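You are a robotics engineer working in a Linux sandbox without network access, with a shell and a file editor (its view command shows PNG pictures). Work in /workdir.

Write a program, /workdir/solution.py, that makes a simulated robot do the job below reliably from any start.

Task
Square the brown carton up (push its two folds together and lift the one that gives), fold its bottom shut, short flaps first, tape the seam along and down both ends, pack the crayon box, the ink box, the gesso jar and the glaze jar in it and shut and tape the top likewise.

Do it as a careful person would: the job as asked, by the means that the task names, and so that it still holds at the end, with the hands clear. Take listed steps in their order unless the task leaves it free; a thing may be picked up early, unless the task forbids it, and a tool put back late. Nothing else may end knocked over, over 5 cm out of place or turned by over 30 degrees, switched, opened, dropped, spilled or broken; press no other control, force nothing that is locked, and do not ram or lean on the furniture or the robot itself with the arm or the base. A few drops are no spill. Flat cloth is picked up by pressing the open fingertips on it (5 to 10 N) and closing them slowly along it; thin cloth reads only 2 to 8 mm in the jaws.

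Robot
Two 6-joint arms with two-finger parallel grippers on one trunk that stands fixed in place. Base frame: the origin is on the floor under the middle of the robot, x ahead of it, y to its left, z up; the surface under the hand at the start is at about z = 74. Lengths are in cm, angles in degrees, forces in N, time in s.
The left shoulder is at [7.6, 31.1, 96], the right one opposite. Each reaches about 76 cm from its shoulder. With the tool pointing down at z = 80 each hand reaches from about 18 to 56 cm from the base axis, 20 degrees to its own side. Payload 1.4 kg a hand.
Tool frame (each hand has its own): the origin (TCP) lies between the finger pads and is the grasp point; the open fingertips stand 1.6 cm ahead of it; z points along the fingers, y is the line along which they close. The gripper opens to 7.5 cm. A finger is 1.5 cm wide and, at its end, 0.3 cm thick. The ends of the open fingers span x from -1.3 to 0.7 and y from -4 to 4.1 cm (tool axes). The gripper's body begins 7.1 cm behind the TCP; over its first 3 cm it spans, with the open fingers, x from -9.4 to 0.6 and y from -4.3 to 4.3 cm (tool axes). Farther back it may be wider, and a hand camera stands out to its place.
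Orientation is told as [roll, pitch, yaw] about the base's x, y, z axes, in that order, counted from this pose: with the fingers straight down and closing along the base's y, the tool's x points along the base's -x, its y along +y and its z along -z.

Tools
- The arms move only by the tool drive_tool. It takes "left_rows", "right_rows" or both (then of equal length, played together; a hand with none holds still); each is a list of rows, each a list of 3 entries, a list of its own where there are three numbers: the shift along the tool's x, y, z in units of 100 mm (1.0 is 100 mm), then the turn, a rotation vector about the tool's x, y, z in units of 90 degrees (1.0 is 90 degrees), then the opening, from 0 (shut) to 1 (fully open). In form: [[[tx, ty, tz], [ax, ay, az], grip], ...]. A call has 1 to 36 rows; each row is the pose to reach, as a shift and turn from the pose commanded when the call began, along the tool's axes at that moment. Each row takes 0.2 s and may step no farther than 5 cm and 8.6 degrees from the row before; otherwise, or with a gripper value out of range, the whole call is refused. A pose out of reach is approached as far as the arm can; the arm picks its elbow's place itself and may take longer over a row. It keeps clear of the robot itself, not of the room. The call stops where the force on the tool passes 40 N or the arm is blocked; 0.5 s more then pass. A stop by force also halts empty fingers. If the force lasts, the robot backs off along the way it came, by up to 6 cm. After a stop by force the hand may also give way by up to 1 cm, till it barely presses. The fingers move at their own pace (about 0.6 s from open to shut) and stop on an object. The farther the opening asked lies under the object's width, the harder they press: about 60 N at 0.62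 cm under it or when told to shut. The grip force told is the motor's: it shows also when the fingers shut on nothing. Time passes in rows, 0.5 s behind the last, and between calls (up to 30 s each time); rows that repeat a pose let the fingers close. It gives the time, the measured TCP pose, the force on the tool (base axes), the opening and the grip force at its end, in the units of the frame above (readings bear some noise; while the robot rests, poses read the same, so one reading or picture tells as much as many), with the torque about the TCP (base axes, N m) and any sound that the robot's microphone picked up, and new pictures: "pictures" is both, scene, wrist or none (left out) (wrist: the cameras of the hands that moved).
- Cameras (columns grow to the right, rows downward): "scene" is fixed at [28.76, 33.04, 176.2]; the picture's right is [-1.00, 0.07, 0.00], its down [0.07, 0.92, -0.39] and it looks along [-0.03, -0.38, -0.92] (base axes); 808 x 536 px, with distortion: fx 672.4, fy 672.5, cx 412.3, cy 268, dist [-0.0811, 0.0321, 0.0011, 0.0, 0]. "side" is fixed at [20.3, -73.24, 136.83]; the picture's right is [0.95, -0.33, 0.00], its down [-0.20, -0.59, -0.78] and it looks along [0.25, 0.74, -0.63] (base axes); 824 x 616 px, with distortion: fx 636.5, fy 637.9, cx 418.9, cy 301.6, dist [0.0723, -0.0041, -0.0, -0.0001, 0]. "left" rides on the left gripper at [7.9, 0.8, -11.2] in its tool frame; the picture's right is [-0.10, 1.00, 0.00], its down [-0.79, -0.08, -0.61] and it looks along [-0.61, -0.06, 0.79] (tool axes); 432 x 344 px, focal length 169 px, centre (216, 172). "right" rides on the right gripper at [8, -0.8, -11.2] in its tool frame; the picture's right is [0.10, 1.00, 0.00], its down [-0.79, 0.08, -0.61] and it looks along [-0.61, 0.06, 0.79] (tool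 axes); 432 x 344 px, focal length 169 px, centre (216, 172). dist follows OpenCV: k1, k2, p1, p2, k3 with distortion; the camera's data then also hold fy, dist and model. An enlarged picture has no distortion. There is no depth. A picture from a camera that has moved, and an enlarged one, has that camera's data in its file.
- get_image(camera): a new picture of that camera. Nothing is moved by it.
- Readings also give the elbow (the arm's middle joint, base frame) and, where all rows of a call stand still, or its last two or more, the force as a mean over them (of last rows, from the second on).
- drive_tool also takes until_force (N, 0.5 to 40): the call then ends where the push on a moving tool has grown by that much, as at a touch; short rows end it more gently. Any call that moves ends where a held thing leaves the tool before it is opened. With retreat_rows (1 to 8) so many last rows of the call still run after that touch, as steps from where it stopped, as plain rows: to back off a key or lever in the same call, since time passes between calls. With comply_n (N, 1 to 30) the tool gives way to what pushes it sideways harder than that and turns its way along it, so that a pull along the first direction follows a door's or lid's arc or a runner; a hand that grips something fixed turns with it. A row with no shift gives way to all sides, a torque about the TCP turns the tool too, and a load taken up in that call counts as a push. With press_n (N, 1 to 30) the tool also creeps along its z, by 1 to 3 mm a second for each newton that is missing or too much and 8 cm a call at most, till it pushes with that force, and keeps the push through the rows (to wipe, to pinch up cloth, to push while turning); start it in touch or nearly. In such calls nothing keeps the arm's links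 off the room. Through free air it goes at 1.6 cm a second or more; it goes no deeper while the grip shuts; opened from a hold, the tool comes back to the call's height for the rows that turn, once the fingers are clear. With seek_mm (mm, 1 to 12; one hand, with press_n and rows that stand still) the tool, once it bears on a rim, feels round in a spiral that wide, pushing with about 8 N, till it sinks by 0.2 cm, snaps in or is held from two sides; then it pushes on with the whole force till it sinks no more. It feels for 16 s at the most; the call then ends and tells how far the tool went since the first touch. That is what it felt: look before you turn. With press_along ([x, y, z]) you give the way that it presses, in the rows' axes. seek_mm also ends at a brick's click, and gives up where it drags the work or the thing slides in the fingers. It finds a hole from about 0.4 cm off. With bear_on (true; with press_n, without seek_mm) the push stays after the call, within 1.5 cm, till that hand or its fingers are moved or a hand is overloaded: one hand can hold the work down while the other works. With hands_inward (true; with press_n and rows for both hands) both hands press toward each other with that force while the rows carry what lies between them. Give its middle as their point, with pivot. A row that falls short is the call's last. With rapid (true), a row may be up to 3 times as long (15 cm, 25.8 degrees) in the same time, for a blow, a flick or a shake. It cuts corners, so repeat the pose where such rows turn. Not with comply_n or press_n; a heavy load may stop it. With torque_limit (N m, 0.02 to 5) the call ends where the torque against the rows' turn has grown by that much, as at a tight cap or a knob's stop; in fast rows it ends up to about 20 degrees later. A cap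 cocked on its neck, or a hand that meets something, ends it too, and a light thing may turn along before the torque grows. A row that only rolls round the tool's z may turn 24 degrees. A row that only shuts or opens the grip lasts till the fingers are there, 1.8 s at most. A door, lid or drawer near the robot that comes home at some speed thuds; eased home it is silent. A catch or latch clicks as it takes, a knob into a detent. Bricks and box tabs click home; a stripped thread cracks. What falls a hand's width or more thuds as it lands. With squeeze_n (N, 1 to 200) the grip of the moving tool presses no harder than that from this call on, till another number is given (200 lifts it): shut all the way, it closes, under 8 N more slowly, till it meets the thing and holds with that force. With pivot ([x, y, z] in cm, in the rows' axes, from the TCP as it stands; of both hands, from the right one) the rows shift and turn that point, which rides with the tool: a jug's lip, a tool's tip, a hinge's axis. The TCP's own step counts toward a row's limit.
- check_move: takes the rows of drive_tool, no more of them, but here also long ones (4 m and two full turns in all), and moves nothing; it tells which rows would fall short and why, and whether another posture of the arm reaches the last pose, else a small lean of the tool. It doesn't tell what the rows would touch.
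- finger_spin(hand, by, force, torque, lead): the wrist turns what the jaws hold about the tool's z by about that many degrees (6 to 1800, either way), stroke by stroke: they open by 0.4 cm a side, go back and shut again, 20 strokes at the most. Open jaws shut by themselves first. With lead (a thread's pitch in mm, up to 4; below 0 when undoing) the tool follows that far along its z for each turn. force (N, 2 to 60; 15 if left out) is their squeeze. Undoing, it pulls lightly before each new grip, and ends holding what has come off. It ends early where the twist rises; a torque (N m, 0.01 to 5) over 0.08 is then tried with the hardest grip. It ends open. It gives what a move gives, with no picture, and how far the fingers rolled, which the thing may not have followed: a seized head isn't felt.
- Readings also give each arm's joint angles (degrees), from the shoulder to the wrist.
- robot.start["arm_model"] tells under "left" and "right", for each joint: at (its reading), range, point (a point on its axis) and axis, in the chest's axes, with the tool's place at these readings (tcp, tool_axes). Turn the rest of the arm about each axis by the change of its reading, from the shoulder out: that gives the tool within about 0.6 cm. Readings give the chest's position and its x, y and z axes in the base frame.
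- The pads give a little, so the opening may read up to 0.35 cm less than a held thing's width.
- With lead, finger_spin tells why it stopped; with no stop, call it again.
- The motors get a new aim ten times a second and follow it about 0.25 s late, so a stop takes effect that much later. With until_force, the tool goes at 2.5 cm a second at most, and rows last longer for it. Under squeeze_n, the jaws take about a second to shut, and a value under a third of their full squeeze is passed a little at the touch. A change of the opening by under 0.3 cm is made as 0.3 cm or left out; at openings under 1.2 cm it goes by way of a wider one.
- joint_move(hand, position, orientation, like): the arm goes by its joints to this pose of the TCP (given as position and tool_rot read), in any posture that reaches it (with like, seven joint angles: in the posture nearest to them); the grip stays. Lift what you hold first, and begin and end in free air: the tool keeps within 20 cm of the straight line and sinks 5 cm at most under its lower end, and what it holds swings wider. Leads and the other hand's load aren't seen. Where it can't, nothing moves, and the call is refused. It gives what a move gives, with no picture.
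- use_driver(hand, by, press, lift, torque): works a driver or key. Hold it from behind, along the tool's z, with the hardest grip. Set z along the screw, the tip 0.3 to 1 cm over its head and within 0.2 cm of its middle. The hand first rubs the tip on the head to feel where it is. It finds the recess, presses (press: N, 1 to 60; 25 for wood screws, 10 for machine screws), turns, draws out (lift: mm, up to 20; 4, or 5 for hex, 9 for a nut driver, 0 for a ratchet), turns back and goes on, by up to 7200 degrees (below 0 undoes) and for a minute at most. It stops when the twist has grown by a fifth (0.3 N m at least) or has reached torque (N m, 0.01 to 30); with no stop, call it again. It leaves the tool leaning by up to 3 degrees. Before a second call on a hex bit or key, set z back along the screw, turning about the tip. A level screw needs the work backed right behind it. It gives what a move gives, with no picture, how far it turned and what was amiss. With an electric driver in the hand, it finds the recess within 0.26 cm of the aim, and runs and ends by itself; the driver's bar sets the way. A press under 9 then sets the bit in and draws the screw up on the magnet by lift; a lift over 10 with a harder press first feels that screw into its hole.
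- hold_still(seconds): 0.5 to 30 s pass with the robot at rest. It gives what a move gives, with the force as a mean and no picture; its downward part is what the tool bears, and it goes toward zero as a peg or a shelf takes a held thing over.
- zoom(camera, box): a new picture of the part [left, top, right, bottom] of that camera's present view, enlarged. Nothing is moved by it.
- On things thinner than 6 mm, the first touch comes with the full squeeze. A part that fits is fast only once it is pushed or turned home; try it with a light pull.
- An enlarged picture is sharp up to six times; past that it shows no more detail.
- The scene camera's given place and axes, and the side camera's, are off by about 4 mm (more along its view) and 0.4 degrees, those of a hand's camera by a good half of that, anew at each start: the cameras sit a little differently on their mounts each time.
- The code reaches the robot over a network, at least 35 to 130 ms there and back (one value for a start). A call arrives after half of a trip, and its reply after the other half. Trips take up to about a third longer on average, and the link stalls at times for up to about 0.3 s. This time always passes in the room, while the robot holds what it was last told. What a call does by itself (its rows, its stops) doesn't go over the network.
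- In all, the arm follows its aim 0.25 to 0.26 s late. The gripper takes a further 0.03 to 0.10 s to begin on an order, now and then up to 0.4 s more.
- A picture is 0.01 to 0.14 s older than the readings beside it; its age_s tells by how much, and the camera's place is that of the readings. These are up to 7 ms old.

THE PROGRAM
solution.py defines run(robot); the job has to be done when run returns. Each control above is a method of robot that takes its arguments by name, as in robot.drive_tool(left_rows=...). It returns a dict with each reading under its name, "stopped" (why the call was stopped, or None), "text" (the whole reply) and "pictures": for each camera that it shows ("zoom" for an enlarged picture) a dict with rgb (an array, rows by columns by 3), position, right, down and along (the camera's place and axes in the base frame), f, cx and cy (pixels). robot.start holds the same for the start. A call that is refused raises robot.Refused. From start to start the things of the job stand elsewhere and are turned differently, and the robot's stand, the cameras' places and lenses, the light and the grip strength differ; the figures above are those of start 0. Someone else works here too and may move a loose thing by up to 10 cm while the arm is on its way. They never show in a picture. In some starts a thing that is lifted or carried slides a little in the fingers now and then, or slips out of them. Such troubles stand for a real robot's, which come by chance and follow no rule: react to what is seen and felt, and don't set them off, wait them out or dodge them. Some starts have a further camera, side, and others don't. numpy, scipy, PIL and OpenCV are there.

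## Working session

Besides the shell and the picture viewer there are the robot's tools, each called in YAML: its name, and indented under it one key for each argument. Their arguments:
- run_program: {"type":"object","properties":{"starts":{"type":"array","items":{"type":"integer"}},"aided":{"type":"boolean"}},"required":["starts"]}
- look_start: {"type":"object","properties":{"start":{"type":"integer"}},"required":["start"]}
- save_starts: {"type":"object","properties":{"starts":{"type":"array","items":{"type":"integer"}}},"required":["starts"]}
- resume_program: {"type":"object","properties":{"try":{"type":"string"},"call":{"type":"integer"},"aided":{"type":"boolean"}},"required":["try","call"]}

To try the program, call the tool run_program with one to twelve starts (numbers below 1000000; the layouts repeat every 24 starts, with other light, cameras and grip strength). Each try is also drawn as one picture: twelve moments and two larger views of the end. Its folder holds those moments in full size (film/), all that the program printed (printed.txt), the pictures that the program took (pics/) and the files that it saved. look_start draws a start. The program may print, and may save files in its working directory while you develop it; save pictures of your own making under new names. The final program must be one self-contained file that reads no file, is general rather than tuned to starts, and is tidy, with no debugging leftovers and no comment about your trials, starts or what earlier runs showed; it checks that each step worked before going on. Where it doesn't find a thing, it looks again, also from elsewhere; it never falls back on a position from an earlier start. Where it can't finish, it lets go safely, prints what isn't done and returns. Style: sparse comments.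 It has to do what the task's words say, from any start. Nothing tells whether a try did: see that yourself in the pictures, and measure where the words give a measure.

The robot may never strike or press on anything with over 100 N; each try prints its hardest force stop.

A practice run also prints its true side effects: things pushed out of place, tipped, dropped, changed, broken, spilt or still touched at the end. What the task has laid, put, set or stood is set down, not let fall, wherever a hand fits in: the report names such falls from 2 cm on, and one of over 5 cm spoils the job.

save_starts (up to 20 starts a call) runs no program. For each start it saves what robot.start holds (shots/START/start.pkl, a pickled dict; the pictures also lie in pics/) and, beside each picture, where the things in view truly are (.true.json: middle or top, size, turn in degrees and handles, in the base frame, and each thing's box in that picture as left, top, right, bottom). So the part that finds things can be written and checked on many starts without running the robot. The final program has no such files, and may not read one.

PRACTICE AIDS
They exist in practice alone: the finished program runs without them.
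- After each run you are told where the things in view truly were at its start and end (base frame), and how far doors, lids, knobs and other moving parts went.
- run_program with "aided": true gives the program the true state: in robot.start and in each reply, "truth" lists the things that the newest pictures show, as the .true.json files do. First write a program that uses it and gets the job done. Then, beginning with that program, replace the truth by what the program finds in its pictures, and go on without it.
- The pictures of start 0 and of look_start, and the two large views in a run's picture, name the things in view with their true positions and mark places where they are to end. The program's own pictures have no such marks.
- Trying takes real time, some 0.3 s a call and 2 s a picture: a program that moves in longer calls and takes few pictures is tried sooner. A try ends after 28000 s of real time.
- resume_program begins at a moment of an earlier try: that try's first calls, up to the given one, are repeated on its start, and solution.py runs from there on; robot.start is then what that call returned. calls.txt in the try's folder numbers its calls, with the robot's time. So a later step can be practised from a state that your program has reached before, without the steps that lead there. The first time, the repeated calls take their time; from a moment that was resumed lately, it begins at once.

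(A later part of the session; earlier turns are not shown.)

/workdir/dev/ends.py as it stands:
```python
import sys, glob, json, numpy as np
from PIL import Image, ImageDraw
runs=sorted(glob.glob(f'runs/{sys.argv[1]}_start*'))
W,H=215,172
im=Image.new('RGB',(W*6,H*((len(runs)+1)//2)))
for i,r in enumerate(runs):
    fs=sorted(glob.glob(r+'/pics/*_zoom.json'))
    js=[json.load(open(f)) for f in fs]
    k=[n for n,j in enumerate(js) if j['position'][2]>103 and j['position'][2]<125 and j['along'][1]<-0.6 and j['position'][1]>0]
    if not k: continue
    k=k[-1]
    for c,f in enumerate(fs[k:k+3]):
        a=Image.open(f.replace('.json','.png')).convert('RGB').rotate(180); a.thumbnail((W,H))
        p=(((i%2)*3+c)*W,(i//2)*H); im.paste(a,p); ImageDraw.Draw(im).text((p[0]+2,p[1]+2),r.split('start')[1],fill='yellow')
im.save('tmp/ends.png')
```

run_program:
  starts: [624,625,626,627,628,629,630,631,632,633,634,635]

```text
start 624: the program ran to its end; ended at 1200 s after 539 calls; force stops 0; side effects: none; picture: runs/099_start624/film.png
truly, at the start (base frame, cm): brown carton middle [36.8, -9.0, 74.2], turned -101.0 degrees; crayon box middle [38.8, 12.9, 75.2], turned -56.0 degrees; brown carton inside top [32.4, -8.2, 82.3], turned -101.0 degrees; ink box middle [49.2, 12.9, 75.8], turned -81.0 degrees; gesso jar middle [27.9, 9.6, 76.0], turned -103.0 degrees; glaze jar middle [28.5, 17.4, 76.0], turned -85.0 degrees; brown carton left bottom flap middle [28.7, -4.4, 74.8], turned to 0.0 degrees (shut 90.0, open 0.0); brown carton front bottom flap middle [27.8, -7.3, 74.2], turned to 0.0 degrees (shut 90.0, open 0.0); brown carton left wall middle [37.3, -6.0, 74.8], turned to 2.0 degrees (shut 90.0, open 0.0); brown carton back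 bottom flap middle [24.9, -23.0, 75.1], turned to 0.0 degrees (shut 90.0, open 0.0); brown carton back wall middle [33.8, -24.7, 75.1], turned to 178.0 degrees (shut 90.0, open 0.0); brown carton left top flap middle [45.9, -7.6, 74.8], turned to 0.0 degrees (shut 90.0, open 0.0); brown carton front top flap middle [45.8, -10.7, 74.2], turned to 0.0 degrees (shut 90.0, open 0.0); brown carton back top flap middle [42.8, -26.4, 75.1], turned to 0.0 degrees (shut 90.0, open 0.0); leaflet middle [64.1, -16.5, 87.3], turned -90.0 degrees; red tape gun middle [47.3, -46.8, 76.9], turned -4.0 degrees
truly, at the end (base frame, cm): brown carton middle [44.4, -14.4, 79.2], turned -55.0 degrees; crayon box middle [37.7, -13.2, 75.9], turned -58.0 degrees; brown carton inside top [37.8, -19.1, 74.8], turned -55.0 degrees; ink box middle [32.4, -16.3, 76.5], turned 127.0 degrees; gesso jar middle [43.1, -20.2, 76.7], turned 127.0 degrees; glaze jar middle [39.4, -26.2, 76.7], turned 138.0 degrees; easel top rail middle [40.0, -59.5, 74.7], turned 0.0 degrees; easel mast middle [40.4, -65.0, 74.6], turned -90.0 degrees; easel upright middle [40.5, -70.0, 74.7], turned -90.0 degrees; ledge peg middle [27.5, -79.0, 75.8], turned -90.0 degrees; easel upright middle [40.5, -75.0, 74.7], turned -90.0 degrees; red tape gun middle [47.4, -46.8, 76.9], turned -4.0 degrees; ledge peg middle [27.5, -83.5, 75.8], turned -90.0 degrees; brown carton back wall middle [31.1, -23.9, 79.2], turned to 90.2 degrees (shut 90.0, open 0.0); brown carton back top flap middle [34.4, -21.5, 84.3], turned to 90.1 degrees (shut 90.0, open 0.0); brown carton right top flap middle [41.9, -24.9, 83.9], turned to 89.9 degrees (shut 90.0, open 0.0)
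truly, parts that move: brown carton left bottom flap turns from 90 (shut) to 0 (open) degrees: 0 at the start, 0 to 116.4 on the way, 89.7 at the end; brown carton front bottom flap turns from 90 (shut) to 0 (open) degrees: 0 at the start, -1.6 to 90.3 on the way, 90 at the end; brown carton left wall turns from 90 (shut) to 0 (open) degrees: 2 at the start, 2 to 135 on the way, 89.8 at the end; brown carton back bottom flap turns from 90 (shut) to 0 (open) degrees: 0 at the start, -1.5 to 90.3 on the way, 90 at the end; brown carton back wall turns from 90 (shut) to 0 (open) degrees: 178 at the start, 45 to 178 on the way, 90.2 at the end; brown carton left top flap turns from 90 (shut) to 0 (open) degrees: 0 at the start, -1.5 to 114 on the way, 89.9 at the end; brown carton front top flap turns from 90 (shut) to 0 (open) degrees: 0 at the start, -0.1 to 90.3 on the way, 90.2 at the end; brown carton back top flap turns from 90 (shut) to 0 (open) degrees: 0 at the start, -1 to 90.3 on the way, 90.1 at the end
ok 539 1200 1548

start 625: the program ran to its end; ended at 1230 s after 555 calls; force stops 0; side effects: none; picture: runs/099_start625/film.png
truly, at the start (base frame, cm): brown carton middle [42.5, -8.3, 74.2], turned -82.0 degrees; crayon box middle [46.6, 11.0, 75.2], turned -83.0 degrees; brown carton inside top [38.1, -9.0, 82.3], turned -82.0 degrees; ink box middle [57.9, 9.6, 75.8], turned -174.0 degrees; gesso jar middle [37.0, 8.4, 76.0], turned -86.0 degrees; glaze jar middle [38.2, 18.5, 76.0], turned 20.0 degrees; brown carton left bottom flap middle [33.4, -6.6, 74.8], turned to 0.0 degrees (shut 90.0, open 0.0); brown carton front bottom flap middle [33.5, -9.6, 74.2], turned to 0.0 degrees (shut 90.0, open 0.0); brown carton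 back bottom flap middle [35.7, -25.4, 75.1], turned to 0.0 degrees (shut 90.0, open 0.0); brown carton left wall middle [42.1, -5.4, 74.8], turned to 2.0 degrees (shut 90.0, open 0.0); brown carton right bottom flap middle [36.5, -28.4, 74.5], turned to -0.0 degrees (shut 90.0, open 0.0); brown carton back wall middle [44.8, -24.2, 75.1], turned to 178.0 degrees (shut 90.0, open 0.0); brown carton right wall middle [45.2, -27.2, 74.5], turned to 2.0 degrees (shut 90.0, open 0.0); brown carton left top flap middle [50.7, -4.1, 74.8], turned to 0.0 degrees (shut 90.0, open 0.0); brown carton front top flap middle [51.6, -7.0, 74.2], turned to 0.0 degrees (shut 90.0, open 0.0); brown carton back top flap middle [53.8, -22.9, 75.1], turned to 0.0 degrees (shut 90.0, open 0.0)
truly, at the end (base frame, cm): brown carton middle [46.5, -11.0, 79.2], turned -46.0 degrees; crayon box middle [39.6, -10.6, 75.9], turned -52.0 degrees; brown carton inside top [40.6, -16.7, 74.8], turned -46.0 degrees; ink box middle [34.8, -14.7, 76.5], turned -45.0 degrees; gesso jar middle [46.0, -17.1, 76.7], turned -128.0 degrees; glaze jar middle [43.3, -23.6, 76.7], turned -48.0 degrees; ledge peg middle [37.5, -79.0, 75.8], turned -90.0 degrees; easel top rail middle [50.0, -59.5, 74.7], turned 0.0 degrees; easel mast middle [50.4, -65.0, 74.6], turned -90.0 degrees; red tape gun middle [49.9, -47.1, 76.9], turned -3.0 degrees; easel upright middle [50.5, -70.0, 74.7], turned -90.0 degrees; brown carton back wall middle [34.7, -22.4, 79.2], turned to 90.2 degrees (shut 90.0, open 0.0); ledge peg middle [37.5, -83.5, 75.8], turned -90.0 degrees; brown carton back top flap middle [37.7, -19.6, 84.3], turned to 90.1 degrees (shut 90.0, open 0.0); easel upright middle [50.5, -75.0, 74.7], turned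 -90.0 degrees; brown carton right top flap middle [45.5, -21.9, 83.9], turned to 90.0 degrees (shut 90.0, open 0.0)
truly, parts that move: brown carton left bottom flap turns from 90 (shut) to 0 (open) degrees: 0 at the start, 0 to 117 on the way, 89.7 at the end; brown carton front bottom flap turns from 90 (shut) to 0 (open) degrees: 0 at the start, -1 to 90.3 on the way, 90 at the end; brown carton back bottom flap turns from 90 (shut) to 0 (open) degrees: 0 at the start, -0.6 to 90.3 on the way, 90 at the end; brown carton left wall turns from 90 (shut) to 0 (open) degrees: 2 at the start, 2 to 135 on the way, 89.8 at the end; brown carton right bottom flap turns from 90 (shut) to 0 (open) degrees: -0 at the start, -0 to 118.1 on the way, 89.7 at the end; brown carton back wall turns from 90 (shut) to 0 (open) degrees: 178 at the start, 45 to 178 on the way, 90.2 at the end; brown carton right wall turns from 90 (shut) to 0 (open) degrees: 2 at the start, 2 to 135 on the way, 89.8 at the end; brown carton left top flap turns from 90 (shut) to 0 (open) degrees: 0 at the start, -1.5 to 115.5 on the way, 90 at the end
ok 555 1230 1552

start 626: the program ran to its end; ended at 1177 s after 531 calls; force stops 0; side effects: none; picture: runs/099_start626/film.png
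truly, at the start (base frame, cm): brown carton middle [44.9, -11.6, 74.2], turned -80.0 degrees; crayon box middle [56.3, 12.7, 75.2], turned -86.0 degrees; brown carton inside top [40.6, -12.4, 82.3], turned -80.0 degrees; ink box middle [65.9, 11.0, 75.8], turned -129.0 degrees; gesso jar middle [47.1, 7.7, 76.0], turned -53.0 degrees; glaze jar middle [40.6, 17.0, 76.0], turned 91.0 degrees; brown carton left bottom flap middle [35.8, -10.2, 74.8], turned to 0.0 degrees (shut 90.0, open 0.0); brown carton front bottom flap middle [36.0, -13.2, 74.2], turned to 0.0 degrees (shut 90.0, open 0.0); brown carton left wall middle [44.4, -8.6, 74.8], turned to 2.0 degrees (shut 90.0, open 0.0); brown carton back bottom flap middle [38.9, -29.0, 75.1], turned to 0.0 degrees (shut 90.0, open 0.0); brown carton right bottom flap middle [39.8, -31.8, 74.5], turned to -0.0 degrees (shut 90.0, open 0.0); brown carton back wall middle [47.8, -27.3, 75.1], turned to 178.0 degrees (shut 90.0, open 0.0); brown carton left top flap middle [53.0, -7.0, 74.8], turned to 0.0 degrees (shut 90.0, open 0.0); brown carton front top flap middle [53.9, -9.9, 74.2], turned to 0.0 degrees (shut 90.0, open 0.0); brown carton right wall middle [48.4, -30.3, 74.5], turned to 2.0 degrees (shut 90.0, open 0.0); brown carton back top flap middle [56.8, -25.6, 75.1], turned to 0.0 degrees (shut 90.0, open 0.0)
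truly, at the end (base frame, cm): brown carton middle [52.2, -10.2, 79.2], turned -46.0 degrees; crayon box middle [45.3, -10.0, 75.9], turned 129.0 degrees; brown carton inside top [46.3, -15.8, 74.8], turned -46.0 degrees; ink box middle [40.3, -13.6, 76.5], turned -42.0 degrees; gesso jar middle [52.3, -16.8, 76.7], turned -113.0 degrees; glaze jar middle [48.6, -22.5, 76.7], turned 25.0 degrees; ledge peg middle [42.5, -79.0, 75.8], turned -90.0 degrees; easel top rail middle [55.0, -59.5, 74.7], turned 0.0 degrees; easel mast middle [55.4, -65.0, 74.6], turned -90.0 degrees; brown carton back wall middle [40.5, -21.6, 79.2], turned to 90.4 degrees (shut 90.0, open 0.0); ledge peg middle [42.5, -83.5, 75.8], turned -90.0 degrees; easel upright middle [55.5, -70.0, 74.7], turned -90.0 degrees; red tape gun middle [56.1, -47.3, 76.9], turned 3.0 degrees; brown carton back top flap middle [43.4, -18.8, 84.3], turned to 90.1 degrees (shut 90.0, open 0.0)
truly, parts that move: brown carton left bottom flap turns from 90 (shut) to 0 (open) degrees: 0 at the start, 0 to 121.5 on the way, 89.7 at the end; brown carton front bottom flap turns from 90 (shut) to 0 (open) degrees: 0 at the start, -1.2 to 90.3 on the way, 90 at the end; brown carton left wall turns from 90 (shut) to 0 (open) degrees: 2 at the start, 2 to 135 on the way, 89.6 at the end; brown carton back bottom flap turns from 90 (shut) to 0 (open) degrees: 0 at the start, -0.8 to 90.3 on the way, 90 at the end; brown carton right bottom flap turns from 90 (shut) to 0 (open) degrees: -0 at the start, -0 to 117 on the way, 89.7 at the end; brown carton back wall turns from 90 (shut) to 0 (open) degrees: 178 at the start, 45 to 178 on the way, 90.4 at the end; brown carton left top flap turns from 90 (shut) to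 0 (open) degrees: 0 at the start, -1.5 to 116.2 on the way, 90 at the end; brown carton front top flap turns from 90 (shut) to 0 (open) degrees: 0 at the start, -0.6 to 90.3 on the way, 90.3 at the end
ok 531 1177 1507

start 627: the program ran to its end; ended at 1225 s after 553 calls; force stops 0; side effects: none; picture: runs/099_start627/film.png
truly, at the start (base frame, cm): crayon box middle [48.5, 17.5, 75.2], turned -87.0 degrees; brown carton inside top [44.5, -3.5, 82.3], turned -90.0 degrees; ink box middle [63.5, 19.2, 75.8], turned -75.0 degrees; gesso jar middle [33.9, 15.5, 76.0], turned 64.0 degrees; glaze jar middle [37.8, 24.0, 76.0], turned -117.0 degrees; brown carton back bottom flap middle [39.9, -19.5, 75.1], turned to 0.0 degrees (shut 90.0, open 0.0); brown carton front bottom flap middle [39.9, -3.5, 74.2], turned to 0.0 degrees (shut 90.0, open 0.0); brown carton right bottom flap middle [40.2, -22.5, 74.5], turned to -0.0 degrees (shut 90.0, open 0.0); brown carton left bottom flap middle [40.3, -0.5, 74.8], turned to 0.0 degrees (shut 90.0, open 0.0); brown carton back wall middle [49.0, -19.5, 75.1], turned to 178.0 degrees (shut 90.0, open 0.0); brown carton right wall middle [49.0, -22.5, 74.5], turned to 2.0 degrees (shut 90.0, open 0.0); brown carton left wall middle [49.0, -0.5, 74.8], turned to 2.0 degrees (shut 90.0, open 0.0); brown carton back top flap middle [58.1, -19.5, 75.1], turned to 0.0 degrees (shut 90.0, open 0.0); brown carton right top flap middle [57.7, -22.5, 74.5], turned to -0.0 degrees (shut 90.0, open 0.0); brown carton front top flap middle [58.1, -3.5, 74.2], turned to 0.0 degrees (shut 90.0, open 0.0); brown carton left top flap middle [57.7, -0.5, 74.8], turned to 0.0 degrees (shut 90.0, open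 0.0)
truly, at the end (base frame, cm): brown carton middle [47.3, -8.9, 79.2], turned -45.0 degrees; crayon box middle [40.5, -9.0, 75.9], turned -49.0 degrees; brown carton inside top [41.4, -14.7, 74.8], turned -45.0 degrees; ink box middle [35.7, -12.7, 76.5], turned 137.0 degrees; gesso jar middle [46.5, -14.7, 76.7], turned 23.0 degrees; glaze jar middle [44.1, -21.4, 76.7], turned 136.0 degrees; ledge peg middle [37.5, -74.0, 75.8], turned -90.0 degrees; ledge peg middle [37.5, -78.5, 75.8], turned -90.0 degrees; easel top rail middle [50.0, -54.5, 74.7], turned 0.0 degrees; easel mast middle [50.4, -60.0, 74.6], turned -90.0 degrees; easel upright middle [50.5, -65.0, 74.7], turned -90.0 degrees; easel upright middle [50.5, -70.0, 74.7], turned -90.0 degrees; brass rail nut middle [37.5, -84.0, 74.7], turned 180.0 degrees; red tape gun middle [51.3, -41.1, 76.9], turned 0.0 degrees; brown carton back wall middle [35.6, -20.5, 79.2], turned to 90.2 degrees (shut 90.0, open 0.0); brown carton back top flap middle [38.5, -17.6, 84.3], turned to 90.1 degrees (shut 90.0, open 0.0)
truly, parts that move: brown carton back bottom flap turns from 90 (shut) to 0 (open) degrees: 0 at the start, -1.2 to 90.3 on the way, 90 at the end; brown carton front bottom flap turns from 90 (shut) to 0 (open) degrees: 0 at the start, -0.8 to 90.3 on the way, 90 at the end; brown carton right bottom flap turns from 90 (shut) to 0 (open) degrees: -0 at the start, -0 to 117.2 on the way, 89.7 at the end; brown carton left bottom flap turns from 90 (shut) to 0 (open) degrees: 0 at the start, 0 to 115.2 on the way, 89.7 at the end; brown carton back wall turns from 90 (shut) to 0 (open) degrees: 178 at the start, 45 to 178 on the way, 90.2 at the end; brown carton right wall turns from 90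 (shut) to 0 (open) degrees: 2 at the start, 2 to 135 on the way, 89.8 at the end; brown carton left wall turns from 90 (shut) to 0 (open) degrees: 2 at the start, 2 to 135 on the way, 89.8 at the end; brown carton back top flap turns from 90 (shut) to 0 (open) degrees: 0 at the start, -0.7 to 90.3 on the way, 90.1 at the end
ok 553 1225 1545

start 628: the program ran to its end; ended at 1253 s after 571 calls; force stops 0; side effects: none; picture: runs/099_start628/film.png
truly, at the start (base frame, cm): crayon box middle [54.2, 19.1, 75.2], turned -78.0 degrees; brown carton inside top [46.9, -4.6, 82.3], turned -87.0 degrees; ink box middle [70.0, 18.2, 75.8], turned -54.0 degrees; gesso jar middle [43.4, 14.7, 76.0], turned 145.0 degrees; glaze jar middle [42.1, 23.8, 76.0], turned -56.0 degrees; brown carton left bottom flap middle [42.4, -1.8, 74.8], turned to 0.0 degrees (shut 90.0, open 0.0); brown carton front bottom flap middle [42.2, -4.8, 74.2], turned to 0.0 degrees (shut 90.0, open 0.0); brown carton back bottom flap middle [43.1, -20.8, 75.1], turned to 0.0 degrees (shut 90.0, open 0.0); brown carton right bottom flap middle [43.7, -23.8, 74.5], turned to -0.0 degrees (shut 90.0, open 0.0); brown carton left wall middle [51.2, -1.3, 74.8], turned to 2.0 degrees (shut 90.0, open 0.0); brown carton back wall middle [52.2, -20.3, 75.1], turned to 178.0 degrees (shut 90.0, open 0.0); brown carton right wall middle [52.4, -23.3, 74.5], turned to 2.0 degrees (shut 90.0, open 0.0); brown carton left top flap middle [59.9, -0.8, 74.8], turned to 0.0 degrees (shut 90.0, open 0.0); brown carton front top flap middle [60.5, -3.8, 74.2], turned to 0.0 degrees (shut 90.0, open 0.0); brown carton back top flap middle [61.3, -19.8, 75.1], turned to 0.0 degrees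 (shut 90.0, open 0.0); brown carton right top flap middle [61.1, -22.8, 74.5], turned to -0.0 degrees (shut 90.0, open 0.0)
truly, at the end (base frame, cm): brown carton middle [51.3, -7.0, 79.2], turned -44.0 degrees; crayon box middle [44.5, -7.0, 75.9], turned 132.0 degrees; brown carton inside top [45.6, -12.8, 74.8], turned -44.0 degrees; ink box middle [39.9, -11.0, 76.5], turned 137.0 degrees; gesso jar middle [51.5, -13.3, 76.7], turned 44.0 degrees; glaze jar middle [48.8, -19.9, 76.7], turned -163.0 degrees; ledge peg middle [42.5, -74.0, 75.8], turned -90.0 degrees; ledge peg middle [42.5, -78.5, 75.8], turned -90.0 degrees; easel top rail middle [55.0, -54.5, 74.7], turned 0.0 degrees; easel mast middle [55.4, -60.0, 74.6], turned -90.0 degrees; easel upright middle [55.5, -65.0, 74.7], turned -90.0 degrees; brass rail nut middle [42.5, -84.0, 74.7], turned 180.0 degrees; easel upright middle [55.5, -70.0, 74.7], turned -90.0 degrees
truly, parts that move: brown carton left bottom flap turns from 90 (shut) to 0 (open) degrees: 0 at the start, 0 to 116.1 on the way, 89.8 at the end; brown carton front bottom flap turns from 90 (shut) to 0 (open) degrees: 0 at the start, -2.2 to 90.3 on the way, 90 at the end; brown carton back bottom flap turns from 90 (shut) to 0 (open) degrees: 0 at the start, -1.5 to 90.3 on the way, 90 at the end; brown carton right bottom flap turns from 90 (shut) to 0 (open) degrees: -0 at the start, -0 to 124.5 on the way, 89.8 at the end; brown carton left wall turns from 90 (shut) to 0 (open) degrees: 2 at the start, 2 to 135 on the way, 89.7 at the end; brown carton back wall turns from 90 (shut) to 0 (open) degrees: 178 at the start, 45 to 178 on the way, 90.3 at the end; brown carton right wall turns from 90 (shut) to 0 (open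) degrees: 2 at the start, 2 to 135 on the way, 89.7 at the end; brown carton left top flap turns from 90 (shut) to 0 (open) degrees: 0 at the start, -1.1 to 116.5 on the way, 90 at the end
ok 571 1253 1592

start 629: the program ran to its end; ended at 1150 s after 525 calls; force stops 0; side effects: none; picture: runs/099_start629/film.png
truly, at the start (base frame, cm): crayon box middle [39.3, 12.2, 75.2], turned -84.0 degrees; brown carton inside top [40.4, -12.6, 82.3], turned -94.0 degrees; ink box middle [53.3, 8.0, 75.8], turned -96.0 degrees; gesso jar middle [31.4, 13.4, 76.0], turned -171.0 degrees; glaze jar middle [49.9, 17.7, 76.0], turned 16.0 degrees; brown carton left bottom flap middle [36.4, -9.2, 74.8], turned to 0.0 degrees (shut 90.0, open 0.0); brown carton front bottom flap middle [35.7, -12.2, 74.2], turned to 0.0 degrees (shut 90.0, open 0.0); brown carton back bottom flap middle [34.5, -28.1, 75.1], turned to 0.0 degrees (shut 90.0, open 0.0); brown carton left wall middle [45.1, -9.9, 74.8], turned to 2.0 degrees (shut 90.0, open 0.0); brown carton back wall middle [43.6, -28.9, 75.1], turned to 178.0 degrees (shut 90.0, open 0.0); brown carton left top flap middle [53.8, -10.6, 74.8], turned to 0.0 degrees (shut 90.0, open 0.0); brown carton front top flap middle [53.9, -13.6, 74.2], turned to 0.0 degrees (shut 90.0, open 0.0); brown carton back top flap middle [52.7, -29.6, 75.1], turned to 0.0 degrees (shut 90.0, open 0.0); leaflet middle [68.4, -16.4, 87.3], turned -91.0 degrees; red tape gun middle [45.5, -49.2, 76.9], turned -1.0 degrees
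truly, at the end (base frame, cm): brown carton middle [46.2, -11.0, 79.2], turned -46.0 degrees; crayon box middle [39.2, -10.9, 75.9], turned -48.0 degrees; brown carton inside top [40.3, -16.7, 74.8], turned -46.0 degrees; ink box middle [34.4, -14.8, 76.5], turned 135.0 degrees; gesso jar middle [45.5, -17.2, 76.7], turned 107.0 degrees; glaze jar middle [43.3, -24.1, 76.7], turned -71.0 degrees; easel top rail middle [45.0, -59.5, 74.7], turned 0.0 degrees; red tape gun middle [44.9, -49.2, 76.9], turned -1.0 degrees; easel mast middle [45.4, -65.0, 74.6], turned -90.0 degrees; ledge peg middle [32.5, -79.0, 75.8], turned -90.0 degrees; easel upright middle [45.5, -70.0, 74.7], turned -90.0 degrees; easel upright middle [45.5, -75.0, 74.7], turned -90.0 degrees; ledge peg middle [32.5, -83.5, 75.8], turned -90.0 degrees; brown carton back wall middle [34.4, -22.4, 79.2], turned to 90.2 degrees (shut 90.0, open 0.0); brown carton back top flap middle [37.3, -19.6, 84.3], turned to 90.1 degrees (shut 90.0, open 0.0); brass rail nut middle [32.5, -89.0, 74.7], turned 180.0 degrees
truly, parts that move: brown carton left bottom flap turns from 90 (shut) to 0 (open) degrees: 0 at the start, 0 to 116.3 on the way, 89.7 at the end; brown carton front bottom flap turns from 90 (shut) to 0 (open) degrees: 0 at the start, -0.9 to 90.3 on the way, 90 at the end; brown carton back bottom flap turns from 90 (shut) to 0 (open) degrees: 0 at the start, -1.3 to 90.3 on the way, 90 at the end; brown carton left wall turns from 90 (shut) to 0 (open) degrees: 2 at the start, 2 to 135 on the way, 89.8 at the end; brown carton back wall turns from 90 (shut) to 0 (open) degrees: 178 at the start, 45 to 178 on the way, 90.2 at the end; brown carton left top flap turns from 90 (shut) to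 0 (open) degrees: 0 at the start, -0.8 to 114.3 on the way, 90 at the end; brown carton front top flap turns from 90 (shut) to 0 (open) degrees: 0 at the start, -0.5 to 90.3 on the way, 90.3 at the end; brown carton back top flap turns from 90 (shut) to 0 (open) degrees: 0 at the start, -1 to 90.3 on the way, 90.1 at the end
ok 525 1149 1469

start 630: the program ran to its end; ended at 1502 s after 662 calls; force stops 0; side effects: none; picture: runs/099_start630/film.png
truly, at the start (base frame, cm): brown carton middle [45.5, -7.0, 74.2], turned -95.0 degrees; crayon box middle [53.8, 15.8, 75.2], turned -109.0 degrees; brown carton inside top [41.0, -6.6, 82.3], turned -95.0 degrees; ink box middle [64.2, 21.2, 75.8], turned 71.0 degrees; gesso jar middle [40.4, 10.9, 76.0], turned 117.0 degrees; glaze jar middle [39.7, 23.2, 76.0], turned 3.0 degrees; brown carton front bottom flap middle [36.4, -6.2, 74.2], turned to 0.0 degrees (shut 90.0, open 0.0); brown carton left bottom flap middle [37.0, -3.3, 74.8], turned to 0.0 degrees (shut 90.0, open 0.0); brown carton back bottom flap middle [35.1, -22.2, 75.1], turned to 0.0 degrees (shut 90.0, open 0.0); brown carton right bottom flap middle [35.2, -25.2, 74.5], turned to -0.0 degrees (shut 90.0, open 0.0); brown carton left wall middle [45.7, -4.0, 74.8], turned to 2.0 degrees (shut 90.0, open 0.0); brown carton back wall middle [44.2, -22.9, 75.1], turned to 178.0 degrees (shut 90.0, open 0.0); brown carton right wall middle [43.9, -25.9, 74.5], turned to 2.0 degrees (shut 90.0, open 0.0); brown carton left top flap middle [54.4, -4.7, 74.8], turned to 0.0 degrees (shut 90.0, open 0.0); brown carton front top flap middle [54.6, -7.7, 74.2], turned to 0.0 degrees (shut 90.0, open 0.0); brown carton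 back top flap middle [53.3, -23.7, 75.1], turned to 0.0 degrees (shut 90.0, open 0.0)
truly, at the end (base frame, cm): brown carton middle [47.9, -10.3, 79.2], turned -50.0 degrees; crayon box middle [41.2, -9.5, 75.9], turned -54.0 degrees; brown carton inside top [41.7, -15.6, 74.8], turned -50.0 degrees; ink box middle [36.0, -13.2, 76.5], turned 132.0 degrees; gesso jar middle [46.8, -16.4, 76.7], turned 71.0 degrees; glaze jar middle [43.3, -22.6, 77.2], turned -54.0 degrees; ledge peg middle [37.5, -74.0, 75.8], turned -90.0 degrees; easel top rail middle [50.0, -54.5, 74.7], turned 0.0 degrees; ledge peg middle [37.5, -78.5, 75.8], turned -90.0 degrees; easel mast middle [50.4, -60.0, 74.6], turned -90.0 degrees; easel upright middle [50.5, -65.0, 74.7], turned -90.0 degrees; easel upright middle [50.5, -70.0, 74.7], turned -90.0 degrees; brass rail nut middle [37.5, -84.0, 74.7], turned 180.0 degrees; brown carton back wall middle [35.4, -20.9, 79.2], turned to 90.3 degrees (shut 90.0, open 0.0); red tape gun middle [52.2, -41.8, 76.9], turned -4.0 degrees; brown carton back top flap middle [38.5, -18.3, 84.3], turned to 90.1 degrees (shut 90.0, open 0.0)
truly, parts that move: brown carton front bottom flap turns from 90 (shut) to 0 (open) degrees: 0 at the start, -2 to 90.3 on the way, 90 at the end; brown carton left bottom flap turns from 90 (shut) to 0 (open) degrees: 0 at the start, 0 to 116.4 on the way, 89.7 at the end; brown carton back bottom flap turns from 90 (shut) to 0 (open) degrees: 0 at the start, -1.6 to 90.3 on the way, 90 at the end; brown carton right bottom flap turns from 90 (shut) to 0 (open) degrees: -0 at the start, -0 to 116.2 on the way, 89.7 at the end; brown carton left wall turns from 90 (shut) to 0 (open) degrees: 2 at the start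, 2 to 135 on the way, 89.7 at the end; brown carton back wall turns from 90 (shut) to 0 (open) degrees: 178 at the start, 45 to 178 on the way, 90.3 at the end; brown carton right wall turns from 90 (shut) to 0 (open) degrees: 2 at the start, 2 to 135 on the way, 89.7 at the end; brown carton left top flap turns from 90 (shut) to 0 (open) degrees: 0 at the start, -1.5 to 115.5 on the way, 90 at the end
ok 662 1501 1905

start 631: the program ran to its end; ended at 1173 s after 515 calls; force stops 0; side effects: none; picture: runs/099_start631/film.png
truly, at the start (base frame, cm): crayon box middle [43.5, 7.5, 75.2], turned -87.0 degrees; brown carton inside top [39.5, -13.5, 82.3], turned -90.0 degrees; ink box middle [59.3, 7.1, 75.8], turned 42.0 degrees; gesso jar middle [34.0, 4.0, 76.0], turned -90.0 degrees; glaze jar middle [30.6, 11.7, 76.0], turned 129.0 degrees; brown carton left bottom flap middle [35.3, -10.5, 74.8], turned to 0.0 degrees (shut 90.0, open 0.0); brown carton front bottom flap middle [34.9, -13.5, 74.2], turned to 0.0 degrees (shut 90.0, open 0.0); brown carton back bottom flap middle [34.9, -29.5, 75.1], turned to 0.0 degrees (shut 90.0, open 0.0); brown carton left wall middle [44.0, -10.5, 74.8], turned to 2.0 degrees (shut 90.0, open 0.0); brown carton right bottom flap middle [35.2, -32.5, 74.5], turned to -0.0 degrees (shut 90.0, open 0.0); brown carton back wall middle [44.0, -29.5, 75.1], turned to 178.0 degrees (shut 90.0, open 0.0); brown carton left top flap middle [52.7, -10.5, 74.8], turned to 0.0 degrees (shut 90.0, open 0.0); brown carton right wall middle [44.0, -32.5, 74.5], turned to 2.0 degrees (shut 90.0, open 0.0); brown carton front top flap middle [53.1, -13.5, 74.2], turned to 0.0 degrees (shut 90.0, open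 0.0); brown carton back top flap middle [53.1, -29.5, 75.1], turned to 0.0 degrees (shut 90.0, open 0.0); brown carton right top flap middle [52.7, -32.5, 74.5], turned to -0.0 degrees (shut 90.0, open 0.0)
truly, at the end (base frame, cm): brown carton middle [47.4, -11.1, 79.2], turned -51.0 degrees; crayon box middle [40.5, -10.7, 75.9], turned -55.0 degrees; brown carton inside top [41.1, -16.2, 74.8], turned -51.0 degrees; ink box middle [35.8, -14.1, 76.5], turned 131.0 degrees; gesso jar middle [46.2, -16.8, 76.7], turned -160.0 degrees; glaze jar middle [42.8, -22.9, 76.7], turned 17.0 degrees; red tape gun middle [46.0, -51.2, 76.9], turned 0.0 degrees; easel top rail middle [45.0, -64.5, 74.7], turned 0.0 degrees; easel mast middle [45.4, -70.0, 74.6], turned -90.0 degrees; easel upright middle [45.5, -75.0, 74.7], turned -90.0 degrees; ledge peg middle [32.5, -84.0, 75.8], turned -90.0 degrees; brown carton back wall middle [34.8, -21.4, 79.2], turned to 90.2 degrees (shut 90.0, open 0.0); easel upright middle [45.5, -80.0, 74.7], turned -90.0 degrees; brown carton back top flap middle [37.9, -18.9, 84.3], turned to 90.1 degrees (shut 90.0, open 0.0); ledge peg middle [32.5, -88.5, 75.8], turned -90.0 degrees; brown carton right top flap middle [45.6, -21.8, 83.9], turned to 89.9 degrees (shut 90.0, open 0.0)
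truly, parts that move: brown carton left bottom flap turns from 90 (shut) to 0 (open) degrees: 0 at the start, 0 to 117.9 on the way, 89.7 at the end; brown carton front bottom flap turns from 90 (shut) to 0 (open) degrees: 0 at the start, -0.8 to 90.3 on the way, 90 at the end; brown carton back bottom flap turns from 90 (shut) to 0 (open) degrees: 0 at the start, -1.1 to 90.3 on the way, 90 at the end; brown carton left wall turns from 90 (shut) to 0 (open) degrees: 2 at the start, 2 to 135 on the way, 89.8 at the end; brown carton right bottom flap turns from 90 (shut) to 0 (open) degrees: -0 at the start, -0 to 118.2 on the way, 89.7 at the end; brown carton back wall turns from 90 (shut) to 0 (open) degrees: 178 at the start, 45 to 178 on the way, 90.2 at the end; brown carton left top flap turns from 90 (shut) to 0 (open) degrees: 0 at the start, -0.7 to 115.3 on the way, 89.9 at the end; brown carton right wall turns from 90 (shut) to 0 (open) degrees: 2 at the start, 2 to 135 on the way, 89.8 at the end
ok 515 1173 1467

start 632: the program ran to its end; ended at 1196 s after 544 calls; force stops 0; side effects: none; picture: runs/099_start632/film.png
truly, at the start (base frame, cm): brown carton middle [54.0, -18.5, 74.2], turned -90.0 degrees; crayon box middle [53.5, 2.5, 75.2], turned -87.0 degrees; brown carton inside top [49.5, -18.5, 82.3], turned -90.0 degrees; ink box middle [65.6, 0.9, 75.8], turned -54.0 degrees; gesso jar middle [45.6, -1.1, 76.0], turned -52.0 degrees; glaze jar middle [45.2, 9.5, 76.0], turned -74.0 degrees; brown carton front bottom flap middle [44.9, -18.5, 74.2], turned to 0.0 degrees (shut 90.0, open 0.0); brown carton left bottom flap middle [45.3, -15.5, 74.8], turned to 0.0 degrees (shut 90.0, open 0.0); brown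 carton back bottom flap middle [44.9, -34.5, 75.1], turned to 0.0 degrees (shut 90.0, open 0.0); brown carton left wall middle [54.0, -15.5, 74.8], turned to 2.0 degrees (shut 90.0, open 0.0); brown carton back wall middle [54.0, -34.5, 75.1], turned to 178.0 degrees (shut 90.0, open 0.0); brown carton left top flap middle [62.7, -15.5, 74.8], turned to 0.0 degrees (shut 90.0, open 0.0); brown carton front top flap middle [63.1, -18.5, 74.2], turned to 0.0 degrees (shut 90.0, open 0.0); brown carton back top flap middle [63.1, -34.5, 75.1], turned to 0.0 degrees (shut 90.0, open 0.0); leaflet middle [79.1, -26.5, 87.3], turned -90.0 degrees; red tape gun middle [56.3, -56.0, 76.9], turned 0.0 degrees
truly, at the end (base frame, cm): brown carton middle [52.2, -10.5, 79.2], turned -46.0 degrees; crayon box middle [45.2, -10.4, 75.9], turned 131.0 degrees; brown carton inside top [46.4, -16.2, 74.8], turned -46.0 degrees; ink box middle [40.2, -13.8, 76.5], turned 137.0 degrees; gesso jar middle [51.8, -16.4, 76.7], turned -93.0 degrees; glaze jar middle [48.7, -23.2, 76.7], turned -121.0 degrees; brown carton back wall middle [40.6, -21.9, 79.2], turned to 90.3 degrees (shut 90.0, open 0.0); red tape gun middle [56.1, -56.0, 76.9], turned 1.0 degrees; easel top rail middle [55.0, -69.5, 74.7], turned 0.0 degrees; brown carton back top flap middle [43.5, -19.1, 84.3], turned to 90.2 degrees (shut 90.0, open 0.0)
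truly, parts that move: brown carton front bottom flap turns from 90 (shut) to 0 (open) degrees: 0 at the start, -0.5 to 90.3 on the way, 90 at the end; brown carton left bottom flap turns from 90 (shut) to 0 (open) degrees: 0 at the start, 0 to 121.5 on the way, 89.7 at the end; brown carton back bottom flap turns from 90 (shut) to 0 (open) degrees: 0 at the start, -0.9 to 90.3 on the way, 90 at the end; brown carton left wall turns from 90 (shut) to 0 (open) degrees: 2 at the start, 2 to 135 on the way, 89.7 at the end; brown carton back wall turns from 90 (shut) to 0 (open) degrees: 178 at the start, 45 to 178 on the way, 90.3 at the end; brown carton left top flap turns from 90 (shut) to 0 (open) degrees: 0 at the start, -1.5 to 120.2 on the way, 90 at the end; brown carton front top flap turns from 90 (shut) to 0 (open) degrees: 0 at the start, -0.1 to 90.3 on the way, 90.2 at the end; brown carton back top flap turns from 90 (shut) to 0 (open) degrees: 0 at the start, -0.8 to 90.3 on the way, 90.2 at the end
ok 544 1196 1574

start 633: the program ran to its end; ended at 1237 s after 542 calls; force stops 0; side effects: none; picture: runs/099_start633/film.png
truly, at the start (base frame, cm): brown carton middle [51.0, -7.7, 74.2], turned -92.0 degrees; crayon box middle [49.2, 14.3, 75.2], turned -65.0 degrees; brown carton inside top [46.5, -7.6, 82.3], turned -92.0 degrees; ink box middle [63.3, 19.8, 75.8], turned 153.0 degrees; gesso jar middle [36.2, 10.1, 76.0], turned -54.0 degrees; glaze jar middle [36.6, 21.4, 76.0], turned -77.0 degrees; brown carton back bottom flap middle [41.3, -23.4, 75.1], turned to 0.0 degrees (shut 90.0, open 0.0); brown carton front bottom flap middle [41.9, -7.4, 74.2], turned to 0.0 degrees (shut 90.0, open 0.0); brown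 carton left bottom flap middle [42.3, -4.4, 74.8], turned to 0.0 degrees (shut 90.0, open 0.0); brown carton back wall middle [50.5, -23.7, 75.1], turned to 178.0 degrees (shut 90.0, open 0.0); brown carton left wall middle [51.1, -4.7, 74.8], turned to 2.0 degrees (shut 90.0, open 0.0); brown carton back top flap middle [59.6, -24.0, 75.1], turned to 0.0 degrees (shut 90.0, open 0.0); brown carton front top flap middle [60.1, -8.0, 74.2], turned to 0.0 degrees (shut 90.0, open 0.0); brown carton left top flap middle [59.8, -5.0, 74.8], turned to 0.0 degrees (shut 90.0, open 0.0); red tape gun middle [51.8, -42.1, 76.9], turned 2.0 degrees; leaflet middle [74.1, -11.5, 87.3], turned -90.0 degrees
truly, at the end (base frame, cm): brown carton middle [47.8, -8.7, 79.2], turned -45.0 degrees; crayon box middle [40.7, -8.8, 75.9], turned 133.0 degrees; brown carton inside top [42.0, -14.5, 74.8], turned -45.0 degrees; ink box middle [35.8, -12.8, 76.5], turned -44.0 degrees; gesso jar middle [47.2, -14.9, 76.7], turned -95.0 degrees; glaze jar middle [44.6, -21.3, 76.7], turned -163.0 degrees; ledge peg middle [37.5, -74.0, 75.8], turned -90.0 degrees; ledge peg middle [37.5, -78.5, 75.8], turned -90.0 degrees; easel top rail middle [50.0, -54.5, 74.7], turned 0.0 degrees; easel mast middle [50.4, -60.0, 74.6], turned -90.0 degrees; easel upright middle [50.5, -65.0, 74.7], turned -90.0 degrees; easel upright middle [50.5, -70.0, 74.7], turned -90.0 degrees; brass rail nut middle [37.5, -84.0, 74.7], turned 180.0 degrees; red tape gun middle [51.7, -42.5, 76.9], turned 3.0 degrees; brown carton back wall middle [36.2, -20.3, 79.2], turned to 90.3 degrees (shut 90.0, open 0.0); brown carton back top flap middle [39.1, -17.4, 84.3], turned to 90.0 degrees (shut 90.0, open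 0.0)
truly, parts that move: brown carton back bottom flap turns from 90 (shut) to 0 (open) degrees: 0 at the start, 0 to 90.3 on the way, 90 at the end; brown carton front bottom flap turns from 90 (shut) to 0 (open) degrees: 0 at the start, -0.5 to 90.3 on the way, 90 at the end; brown carton left bottom flap turns from 90 (shut) to 0 (open) degrees: 0 at the start, 0 to 116 on the way, 89.7 at the end; brown carton back wall turns from 90 (shut) to 0 (open) degrees: 178 at the start, 45 to 178 on the way, 90.3 at the end; brown carton left wall turns from 90 (shut) to 0 (open) degrees: 2 at the start, 2 to 135 on the way, 89.7 at the end; brown carton back top flap turns from 90 (shut) to 0 (open) degrees: 0 at the start, -1.1 to 90.3 on the way, 90 at the end; brown carton front top flap turns from 90 (shut) to 0 (open) degrees: 0 at the start, -0.7 to 90.3 on the way, 90.3 at the end; brown carton left top flap turns from 90 (shut) to 0 (open) degrees: 0 at the start, -0.8 to 115.2 on the way, 90 at the end
ok 542 1236 1645

start 634: the program ran to its end; ended at 1261 s after 583 calls; force stops 0; side effects: none; picture: runs/099_start634/film.png
truly, at the start (base frame, cm): crayon box middle [47.9, 21.8, 75.2], turned -105.0 degrees; brown carton inside top [44.5, -3.5, 82.3], turned -90.0 degrees; ink box middle [63.2, 22.0, 75.8], turned 147.0 degrees; gesso jar middle [60.6, 11.3, 76.0], turned 91.0 degrees; glaze jar middle [39.5, 24.4, 76.0], turned -179.0 degrees; brown carton front bottom flap middle [39.9, -3.5, 74.2], turned to 0.0 degrees (shut 90.0, open 0.0); brown carton left bottom flap middle [40.3, -0.5, 74.8], turned to 0.0 degrees (shut 90.0, open 0.0); brown carton back bottom flap middle [39.9, -19.5, 75.1], turned to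 0.0 degrees (shut 90.0, open 0.0); brown carton right bottom flap middle [40.3, -22.5, 74.5], turned to -0.0 degrees (shut 90.0, open 0.0); brown carton left wall middle [49.0, -0.5, 74.8], turned to 2.0 degrees (shut 90.0, open 0.0); brown carton back wall middle [49.0, -19.5, 75.1], turned to 178.0 degrees (shut 90.0, open 0.0); brown carton right wall middle [49.0, -22.5, 74.5], turned to 2.0 degrees (shut 90.0, open 0.0); brown carton left top flap middle [57.7, -0.5, 74.8], turned to 0.0 degrees (shut 90.0, open 0.0); brown carton front top flap middle [58.1, -3.5, 74.2], turned to 0.0 degrees (shut 90.0, open 0.0); brown carton back top flap middle [58.1, -19.5, 75.1], turned to 0.0 degrees (shut 90.0, open 0.0); brown carton right top flap middle [57.7, -22.5, 74.5], turned to -0.0 degrees (shut 90.0, open 0.0)
truly, at the end (base frame, cm): brown carton middle [47.6, -8.8, 79.2], turned -45.0 degrees; crayon box middle [40.8, -9.2, 75.9], turned -48.0 degrees; brown carton inside top [41.9, -14.7, 74.8], turned -45.0 degrees; ink box middle [36.1, -12.8, 76.5], turned -44.0 degrees; gesso jar middle [47.9, -15.3, 76.7], turned -44.0 degrees; glaze jar middle [44.7, -21.4, 76.7], turned 73.0 degrees; ledge peg middle [37.5, -74.0, 75.8], turned -90.0 degrees; ledge peg middle [37.5, -78.5, 75.8], turned -90.0 degrees; easel top rail middle [50.0, -54.5, 74.7], turned 0.0 degrees; easel mast middle [50.4, -60.0, 74.6], turned -90.0 degrees; easel upright middle [50.5, -65.0, 74.7], turned -90.0 degrees; easel upright middle [50.5, -70.0, 74.7], turned -90.0 degrees; brass rail nut middle [37.5, -84.0, 74.7], turned 180.0 degrees; red tape gun middle [51.2, -41.0, 76.9], turned 0.0 degrees; brown carton back wall middle [36.2, -20.6, 79.2], turned to 90.4 degrees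 (shut 90.0, open 0.0); brown carton back top flap middle [39.0, -17.7, 84.3], turned to 90.1 degrees (shut 90.0, open 0.0)
truly, parts that move: brown carton front bottom flap turns from 90 (shut) to 0 (open) degrees: 0 at the start, -2.4 to 90.3 on the way, 90 at the end; brown carton left bottom flap turns from 90 (shut) to 0 (open) degrees: 0 at the start, 0 to 114.5 on the way, 89.7 at the end; brown carton back bottom flap turns from 90 (shut) to 0 (open) degrees: 0 at the start, -1.5 to 90.3 on the way, 90 at the end; brown carton right bottom flap turns from 90 (shut) to 0 (open) degrees: -0 at the start, -0 to 125.7 on the way, 89.7 at the end; brown carton left wall turns from 90 (shut) to 0 (open) degrees: 2 at the start, 2 to 135 on the way, 89.6 at the end; brown carton back wall turns from 90 (shut) to 0 (open) degrees: 178 at the start, 45 to 178 on the way, 90.4 at the end; brown carton right wall turns from 90 (shut) to 0 (open) degrees: 2 at the start, 2 to 135 on the way, 89.6 at the end; brown carton left top flap turns from 90 (shut) to 0 (open) degrees: 0 at the start, -1.5 to 116.9 on the way, 90 at the end
ok 583 1261 1655

start 635: the program ran to its end; ended at 1199 s after 541 calls; force stops 0; side effects: none; picture: runs/099_start635/film.png
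truly, at the start (base frame, cm): brown carton middle [42.0, -15.6, 74.2], turned -70.0 degrees; crayon box middle [49.1, 6.5, 75.2], turned -94.0 degrees; brown carton inside top [37.8, -17.1, 82.3], turned -70.0 degrees; ink box middle [59.7, 10.7, 75.8], turned -24.0 degrees; gesso jar middle [39.1, 5.7, 76.0], turned -86.0 degrees; glaze jar middle [39.4, 14.0, 76.0], turned -21.0 degrees; brown carton left bottom flap middle [32.7, -15.8, 74.8], turned to 0.0 degrees (shut 90.0, open 0.0); brown carton front bottom flap middle [33.4, -18.7, 74.2], turned to 0.0 degrees (shut 90.0, open 0.0); brown carton left wall middle [40.9, -12.8, 74.8], turned to 2.0 degrees (shut 90.0, open 0.0); brown carton back bottom flap middle [38.8, -33.8, 75.1], turned to 0.0 degrees (shut 90.0, open 0.0); brown carton back wall middle [47.4, -30.6, 75.1], turned to 178.0 degrees (shut 90.0, open 0.0); brown carton left top flap middle [49.1, -9.8, 74.8], turned to 0.0 degrees (shut 90.0, open 0.0); brown carton right bottom flap middle [40.2, -36.5, 74.5], turned to -0.0 degrees (shut 90.0, open 0.0); brown carton front top flap middle [50.5, -12.5, 74.2], turned to 0.0 degrees (shut 90.0, open 0.0); brown carton right wall middle [48.5, -33.5, 74.5], turned to 2.0 degrees (shut 90.0, open 0.0); brown carton back top flap middle [56.0, -27.5, 75.1], turned to 0.0 degrees (shut 90.0, open 0.0)
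truly, at the end (base frame, cm): brown carton middle [47.1, -10.5, 79.2], turned -46.0 degrees; crayon box middle [40.3, -10.4, 75.9], turned 131.0 degrees; brown carton inside top [41.3, -16.2, 74.8], turned -46.0 degrees; ink box middle [35.5, -14.4, 76.5], turned 135.0 degrees; gesso jar middle [46.4, -16.5, 76.7], turned -167.0 degrees; glaze jar middle [43.8, -22.9, 76.7], turned -68.0 degrees; easel top rail middle [50.0, -64.5, 74.7], turned 0.0 degrees; easel mast middle [50.4, -70.0, 74.6], turned -90.0 degrees; brown carton back wall middle [35.4, -22.0, 79.2], turned to 90.3 degrees (shut 90.0, open 0.0); ledge peg middle [37.5, -84.0, 75.8], turned -90.0 degrees; brown carton back top flap middle [38.4, -19.1, 84.3], turned to 90.1 degrees (shut 90.0, open 0.0); easel upright middle [50.5, -75.0, 74.7], turned -90.0 degrees; brown carton right top flap middle [46.2, -21.3, 83.9], turned to 89.9 degrees (shut 90.0, open 0.0); ledge peg middle [37.5, -88.5, 75.8], turned -90.0 degrees
truly, parts that move: brown carton left bottom flap turns from 90 (shut) to 0 (open) degrees: 0 at the start, 0 to 115.6 on the way, 89.7 at the end; brown carton front bottom flap turns from 90 (shut) to 0 (open) degrees: 0 at the start, -1.1 to 90.3 on the way, 90 at the end; brown carton left wall turns from 90 (shut) to 0 (open) degrees: 2 at the start, 2 to 135 on the way, 89.7 at the end; brown carton back bottom flap turns from 90 (shut) to 0 (open) degrees: 0 at the start, -0.9 to 90.3 on the way, 90 at the end; brown carton back wall turns from 90 (shut) to 0 (open) degrees: 178 at the start, 45 to 178 on the way, 90.3 at the end; brown carton left top flap turns from 90 (shut) to 0 (open) degrees: 0 at the start, -1.5 to 113.6 on the way, 89.9 at the end; brown carton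 right bottom flap turns from 90 (shut) to 0 (open) degrees: -0 at the start, -0 to 118.8 on the way, 89.7 at the end; brown carton front top flap turns from 90 (shut) to 0 (open) degrees: 0 at the start, -0.9 to 90.3 on the way, 90.2 at the end
ok 541 1198 1527
```

```bash
cd /workdir; grep -H "PRINT\|STOP\|THUD" runs/099_*/notes.txt | sed 's/runs.099_start//; s/.notes.txt//' | cut -c1-170; python3 dev/ends.py 099; sed -n '/== 13/,/== 14/p' runs/099_start630/notes.txt | sed "s/{'left.*//; s/{'right.*//; s/{'back.*//; s/axis \[[^]]*\]//" | cut -c1-220 | grep -v "poor fit" | head -60
```

```text
624:#272 t644 PRINT Trying again: the fingers missed the crayon box.
625:#324 t749 PRINT Trying again: the fingers missed the ink box.
627:#65 t121 PRINT Trying again: the carton did not give.
628:#284 t651 STOP stopped in row 7 (left hand): the held thing left the tool; the commanded pose is now the measured one
628:#284 t651 PRINT Trying again: a move was cut short: stopped in row 7 (left hand): the held thing left the tool; the commanded pose is now the measured one.
629:#293 t666 STOP stopped in row 5 (right hand): the held thing left the tool; the commanded pose is now the measured one
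629:#293 t666 PRINT Trying again: a move was cut short: stopped in row 5 (right hand): the held thing left the tool; the commanded pose is now the measured one.
630:#64 t121 PRINT Trying again: the carton did not give.
630:#189 t442 STOP stopped in row 13 (right hand): the held thing left the tool; the commanded pose is now the measured one
630:#189 t442 THUD drive_tool
630:#189 t442 PRINT Trying again: a move was cut short: stopped in row 13 (right hand): the held thing left the tool; the commanded pose is now the measured one.
630:#225 t544 STOP stopped in row 7 (right hand): the held thing left the tool; the commanded pose is now the measured one
630:#227 t546 PRINT Once more: a move was cut short: stopped in row 7 (right hand): the held thing left the tool; the commanded pose is now the measured one.
630:#371 t928 STOP stopped in row 5 (left hand): the held thing left the tool; the commanded pose is now the measured one
630:#371 t928 PRINT Trying again: a move was cut short: stopped in row 5 (left hand): the held thing left the tool; the commanded pose is now the measured one.
630:#497 t1140 STOP stopped in row 6 (right hand): the held thing left the tool; the commanded pose is now the measured one
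630:#497 t1140 THUD drive_tool
630:#497 t1140 PRINT Trying again: a move was cut short: stopped in row 6 (right hand): the held thing left the tool; the commanded pose is now the measured one.
634:#389 t845 STOP stopped in row 7 (right hand): the held thing left the tool; the commanded pose is now the measured one
634:#389 t845 THUD drive_tool
634:#389 t845 PRINT Trying again: a move was cut short: stopped in row 7 (right hand): the held thing left the tool; the commanded pose is now the measured one.
635:#264 t630 PRINT Trying again: the fingers missed the crayon box.
#484 t1122 == 13 pack the glaze jar
#486 t1122   see glaze jar [39.05 22.75  0.   73.9 ] q 0.45 2
#490 t1127   see glaze jar [39.  22.6  0.  73.9] q 0.73 2
#497 t1140 STOP stopped in row 6 (right hand): the held thing left the tool; the commanded pose is now the measured one
#497 t1140 THUD drive_tool
#497 t1140 PRINT Trying again: a move was cut short: stopped in row 6 (right hand): the held thing left the tool; the commanded pose is now the measured one.
#505 t1149    . fallen [(array([47.65,  9.61,  0.  , 73.9 ]), 0.23154916290763225), (array([47.85,  9.86, 34.5 , 73.9 ]), 0.5436642338500027)]
#508 t1149   see glaze jar [47.8   9.86 34.5  73.9 ] q 0.66 3
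#512 t1157   see glaze jar [47.6   9.66 32.   73.9 ] q 0.67 2
#523 t1175   see carton [ 44.1 -18.9  14.7  73.9  90.2   0.    0.    0.    0. ] q 0.57 1 {}
#524 t1178    . down (17.3, 0, 1.5) [ 0.06  0.02 -0.  ] -0.03 3.94
#525 t1180    . down (15.8, 0) [-0.02 -0.06 -0.03] 0.04 3.94
#526 t1182    . down (11.8, 0.2) [-0.05 -0.04 -0.12] 0.12 3.94
#527 t1184    . down (8, 0.4) [0.01 0.04 0.04] -0.04 3.94
#528 t1186    . down (4.5, 1) [ 0.11 -0.05  0.14] -0.17 3.94
#529 t1188    . down (2, 1) [-0.06 -0.1  -0.04] 0.07 3.94
#530 t1189    . down (0.2, 1) [-0.38 -0.03 -0.38] 0.52 3.94
#536 t1203    . inside glaze jar 0.38 8.00
#536 t1203 == 14 fold the short top flaps
```

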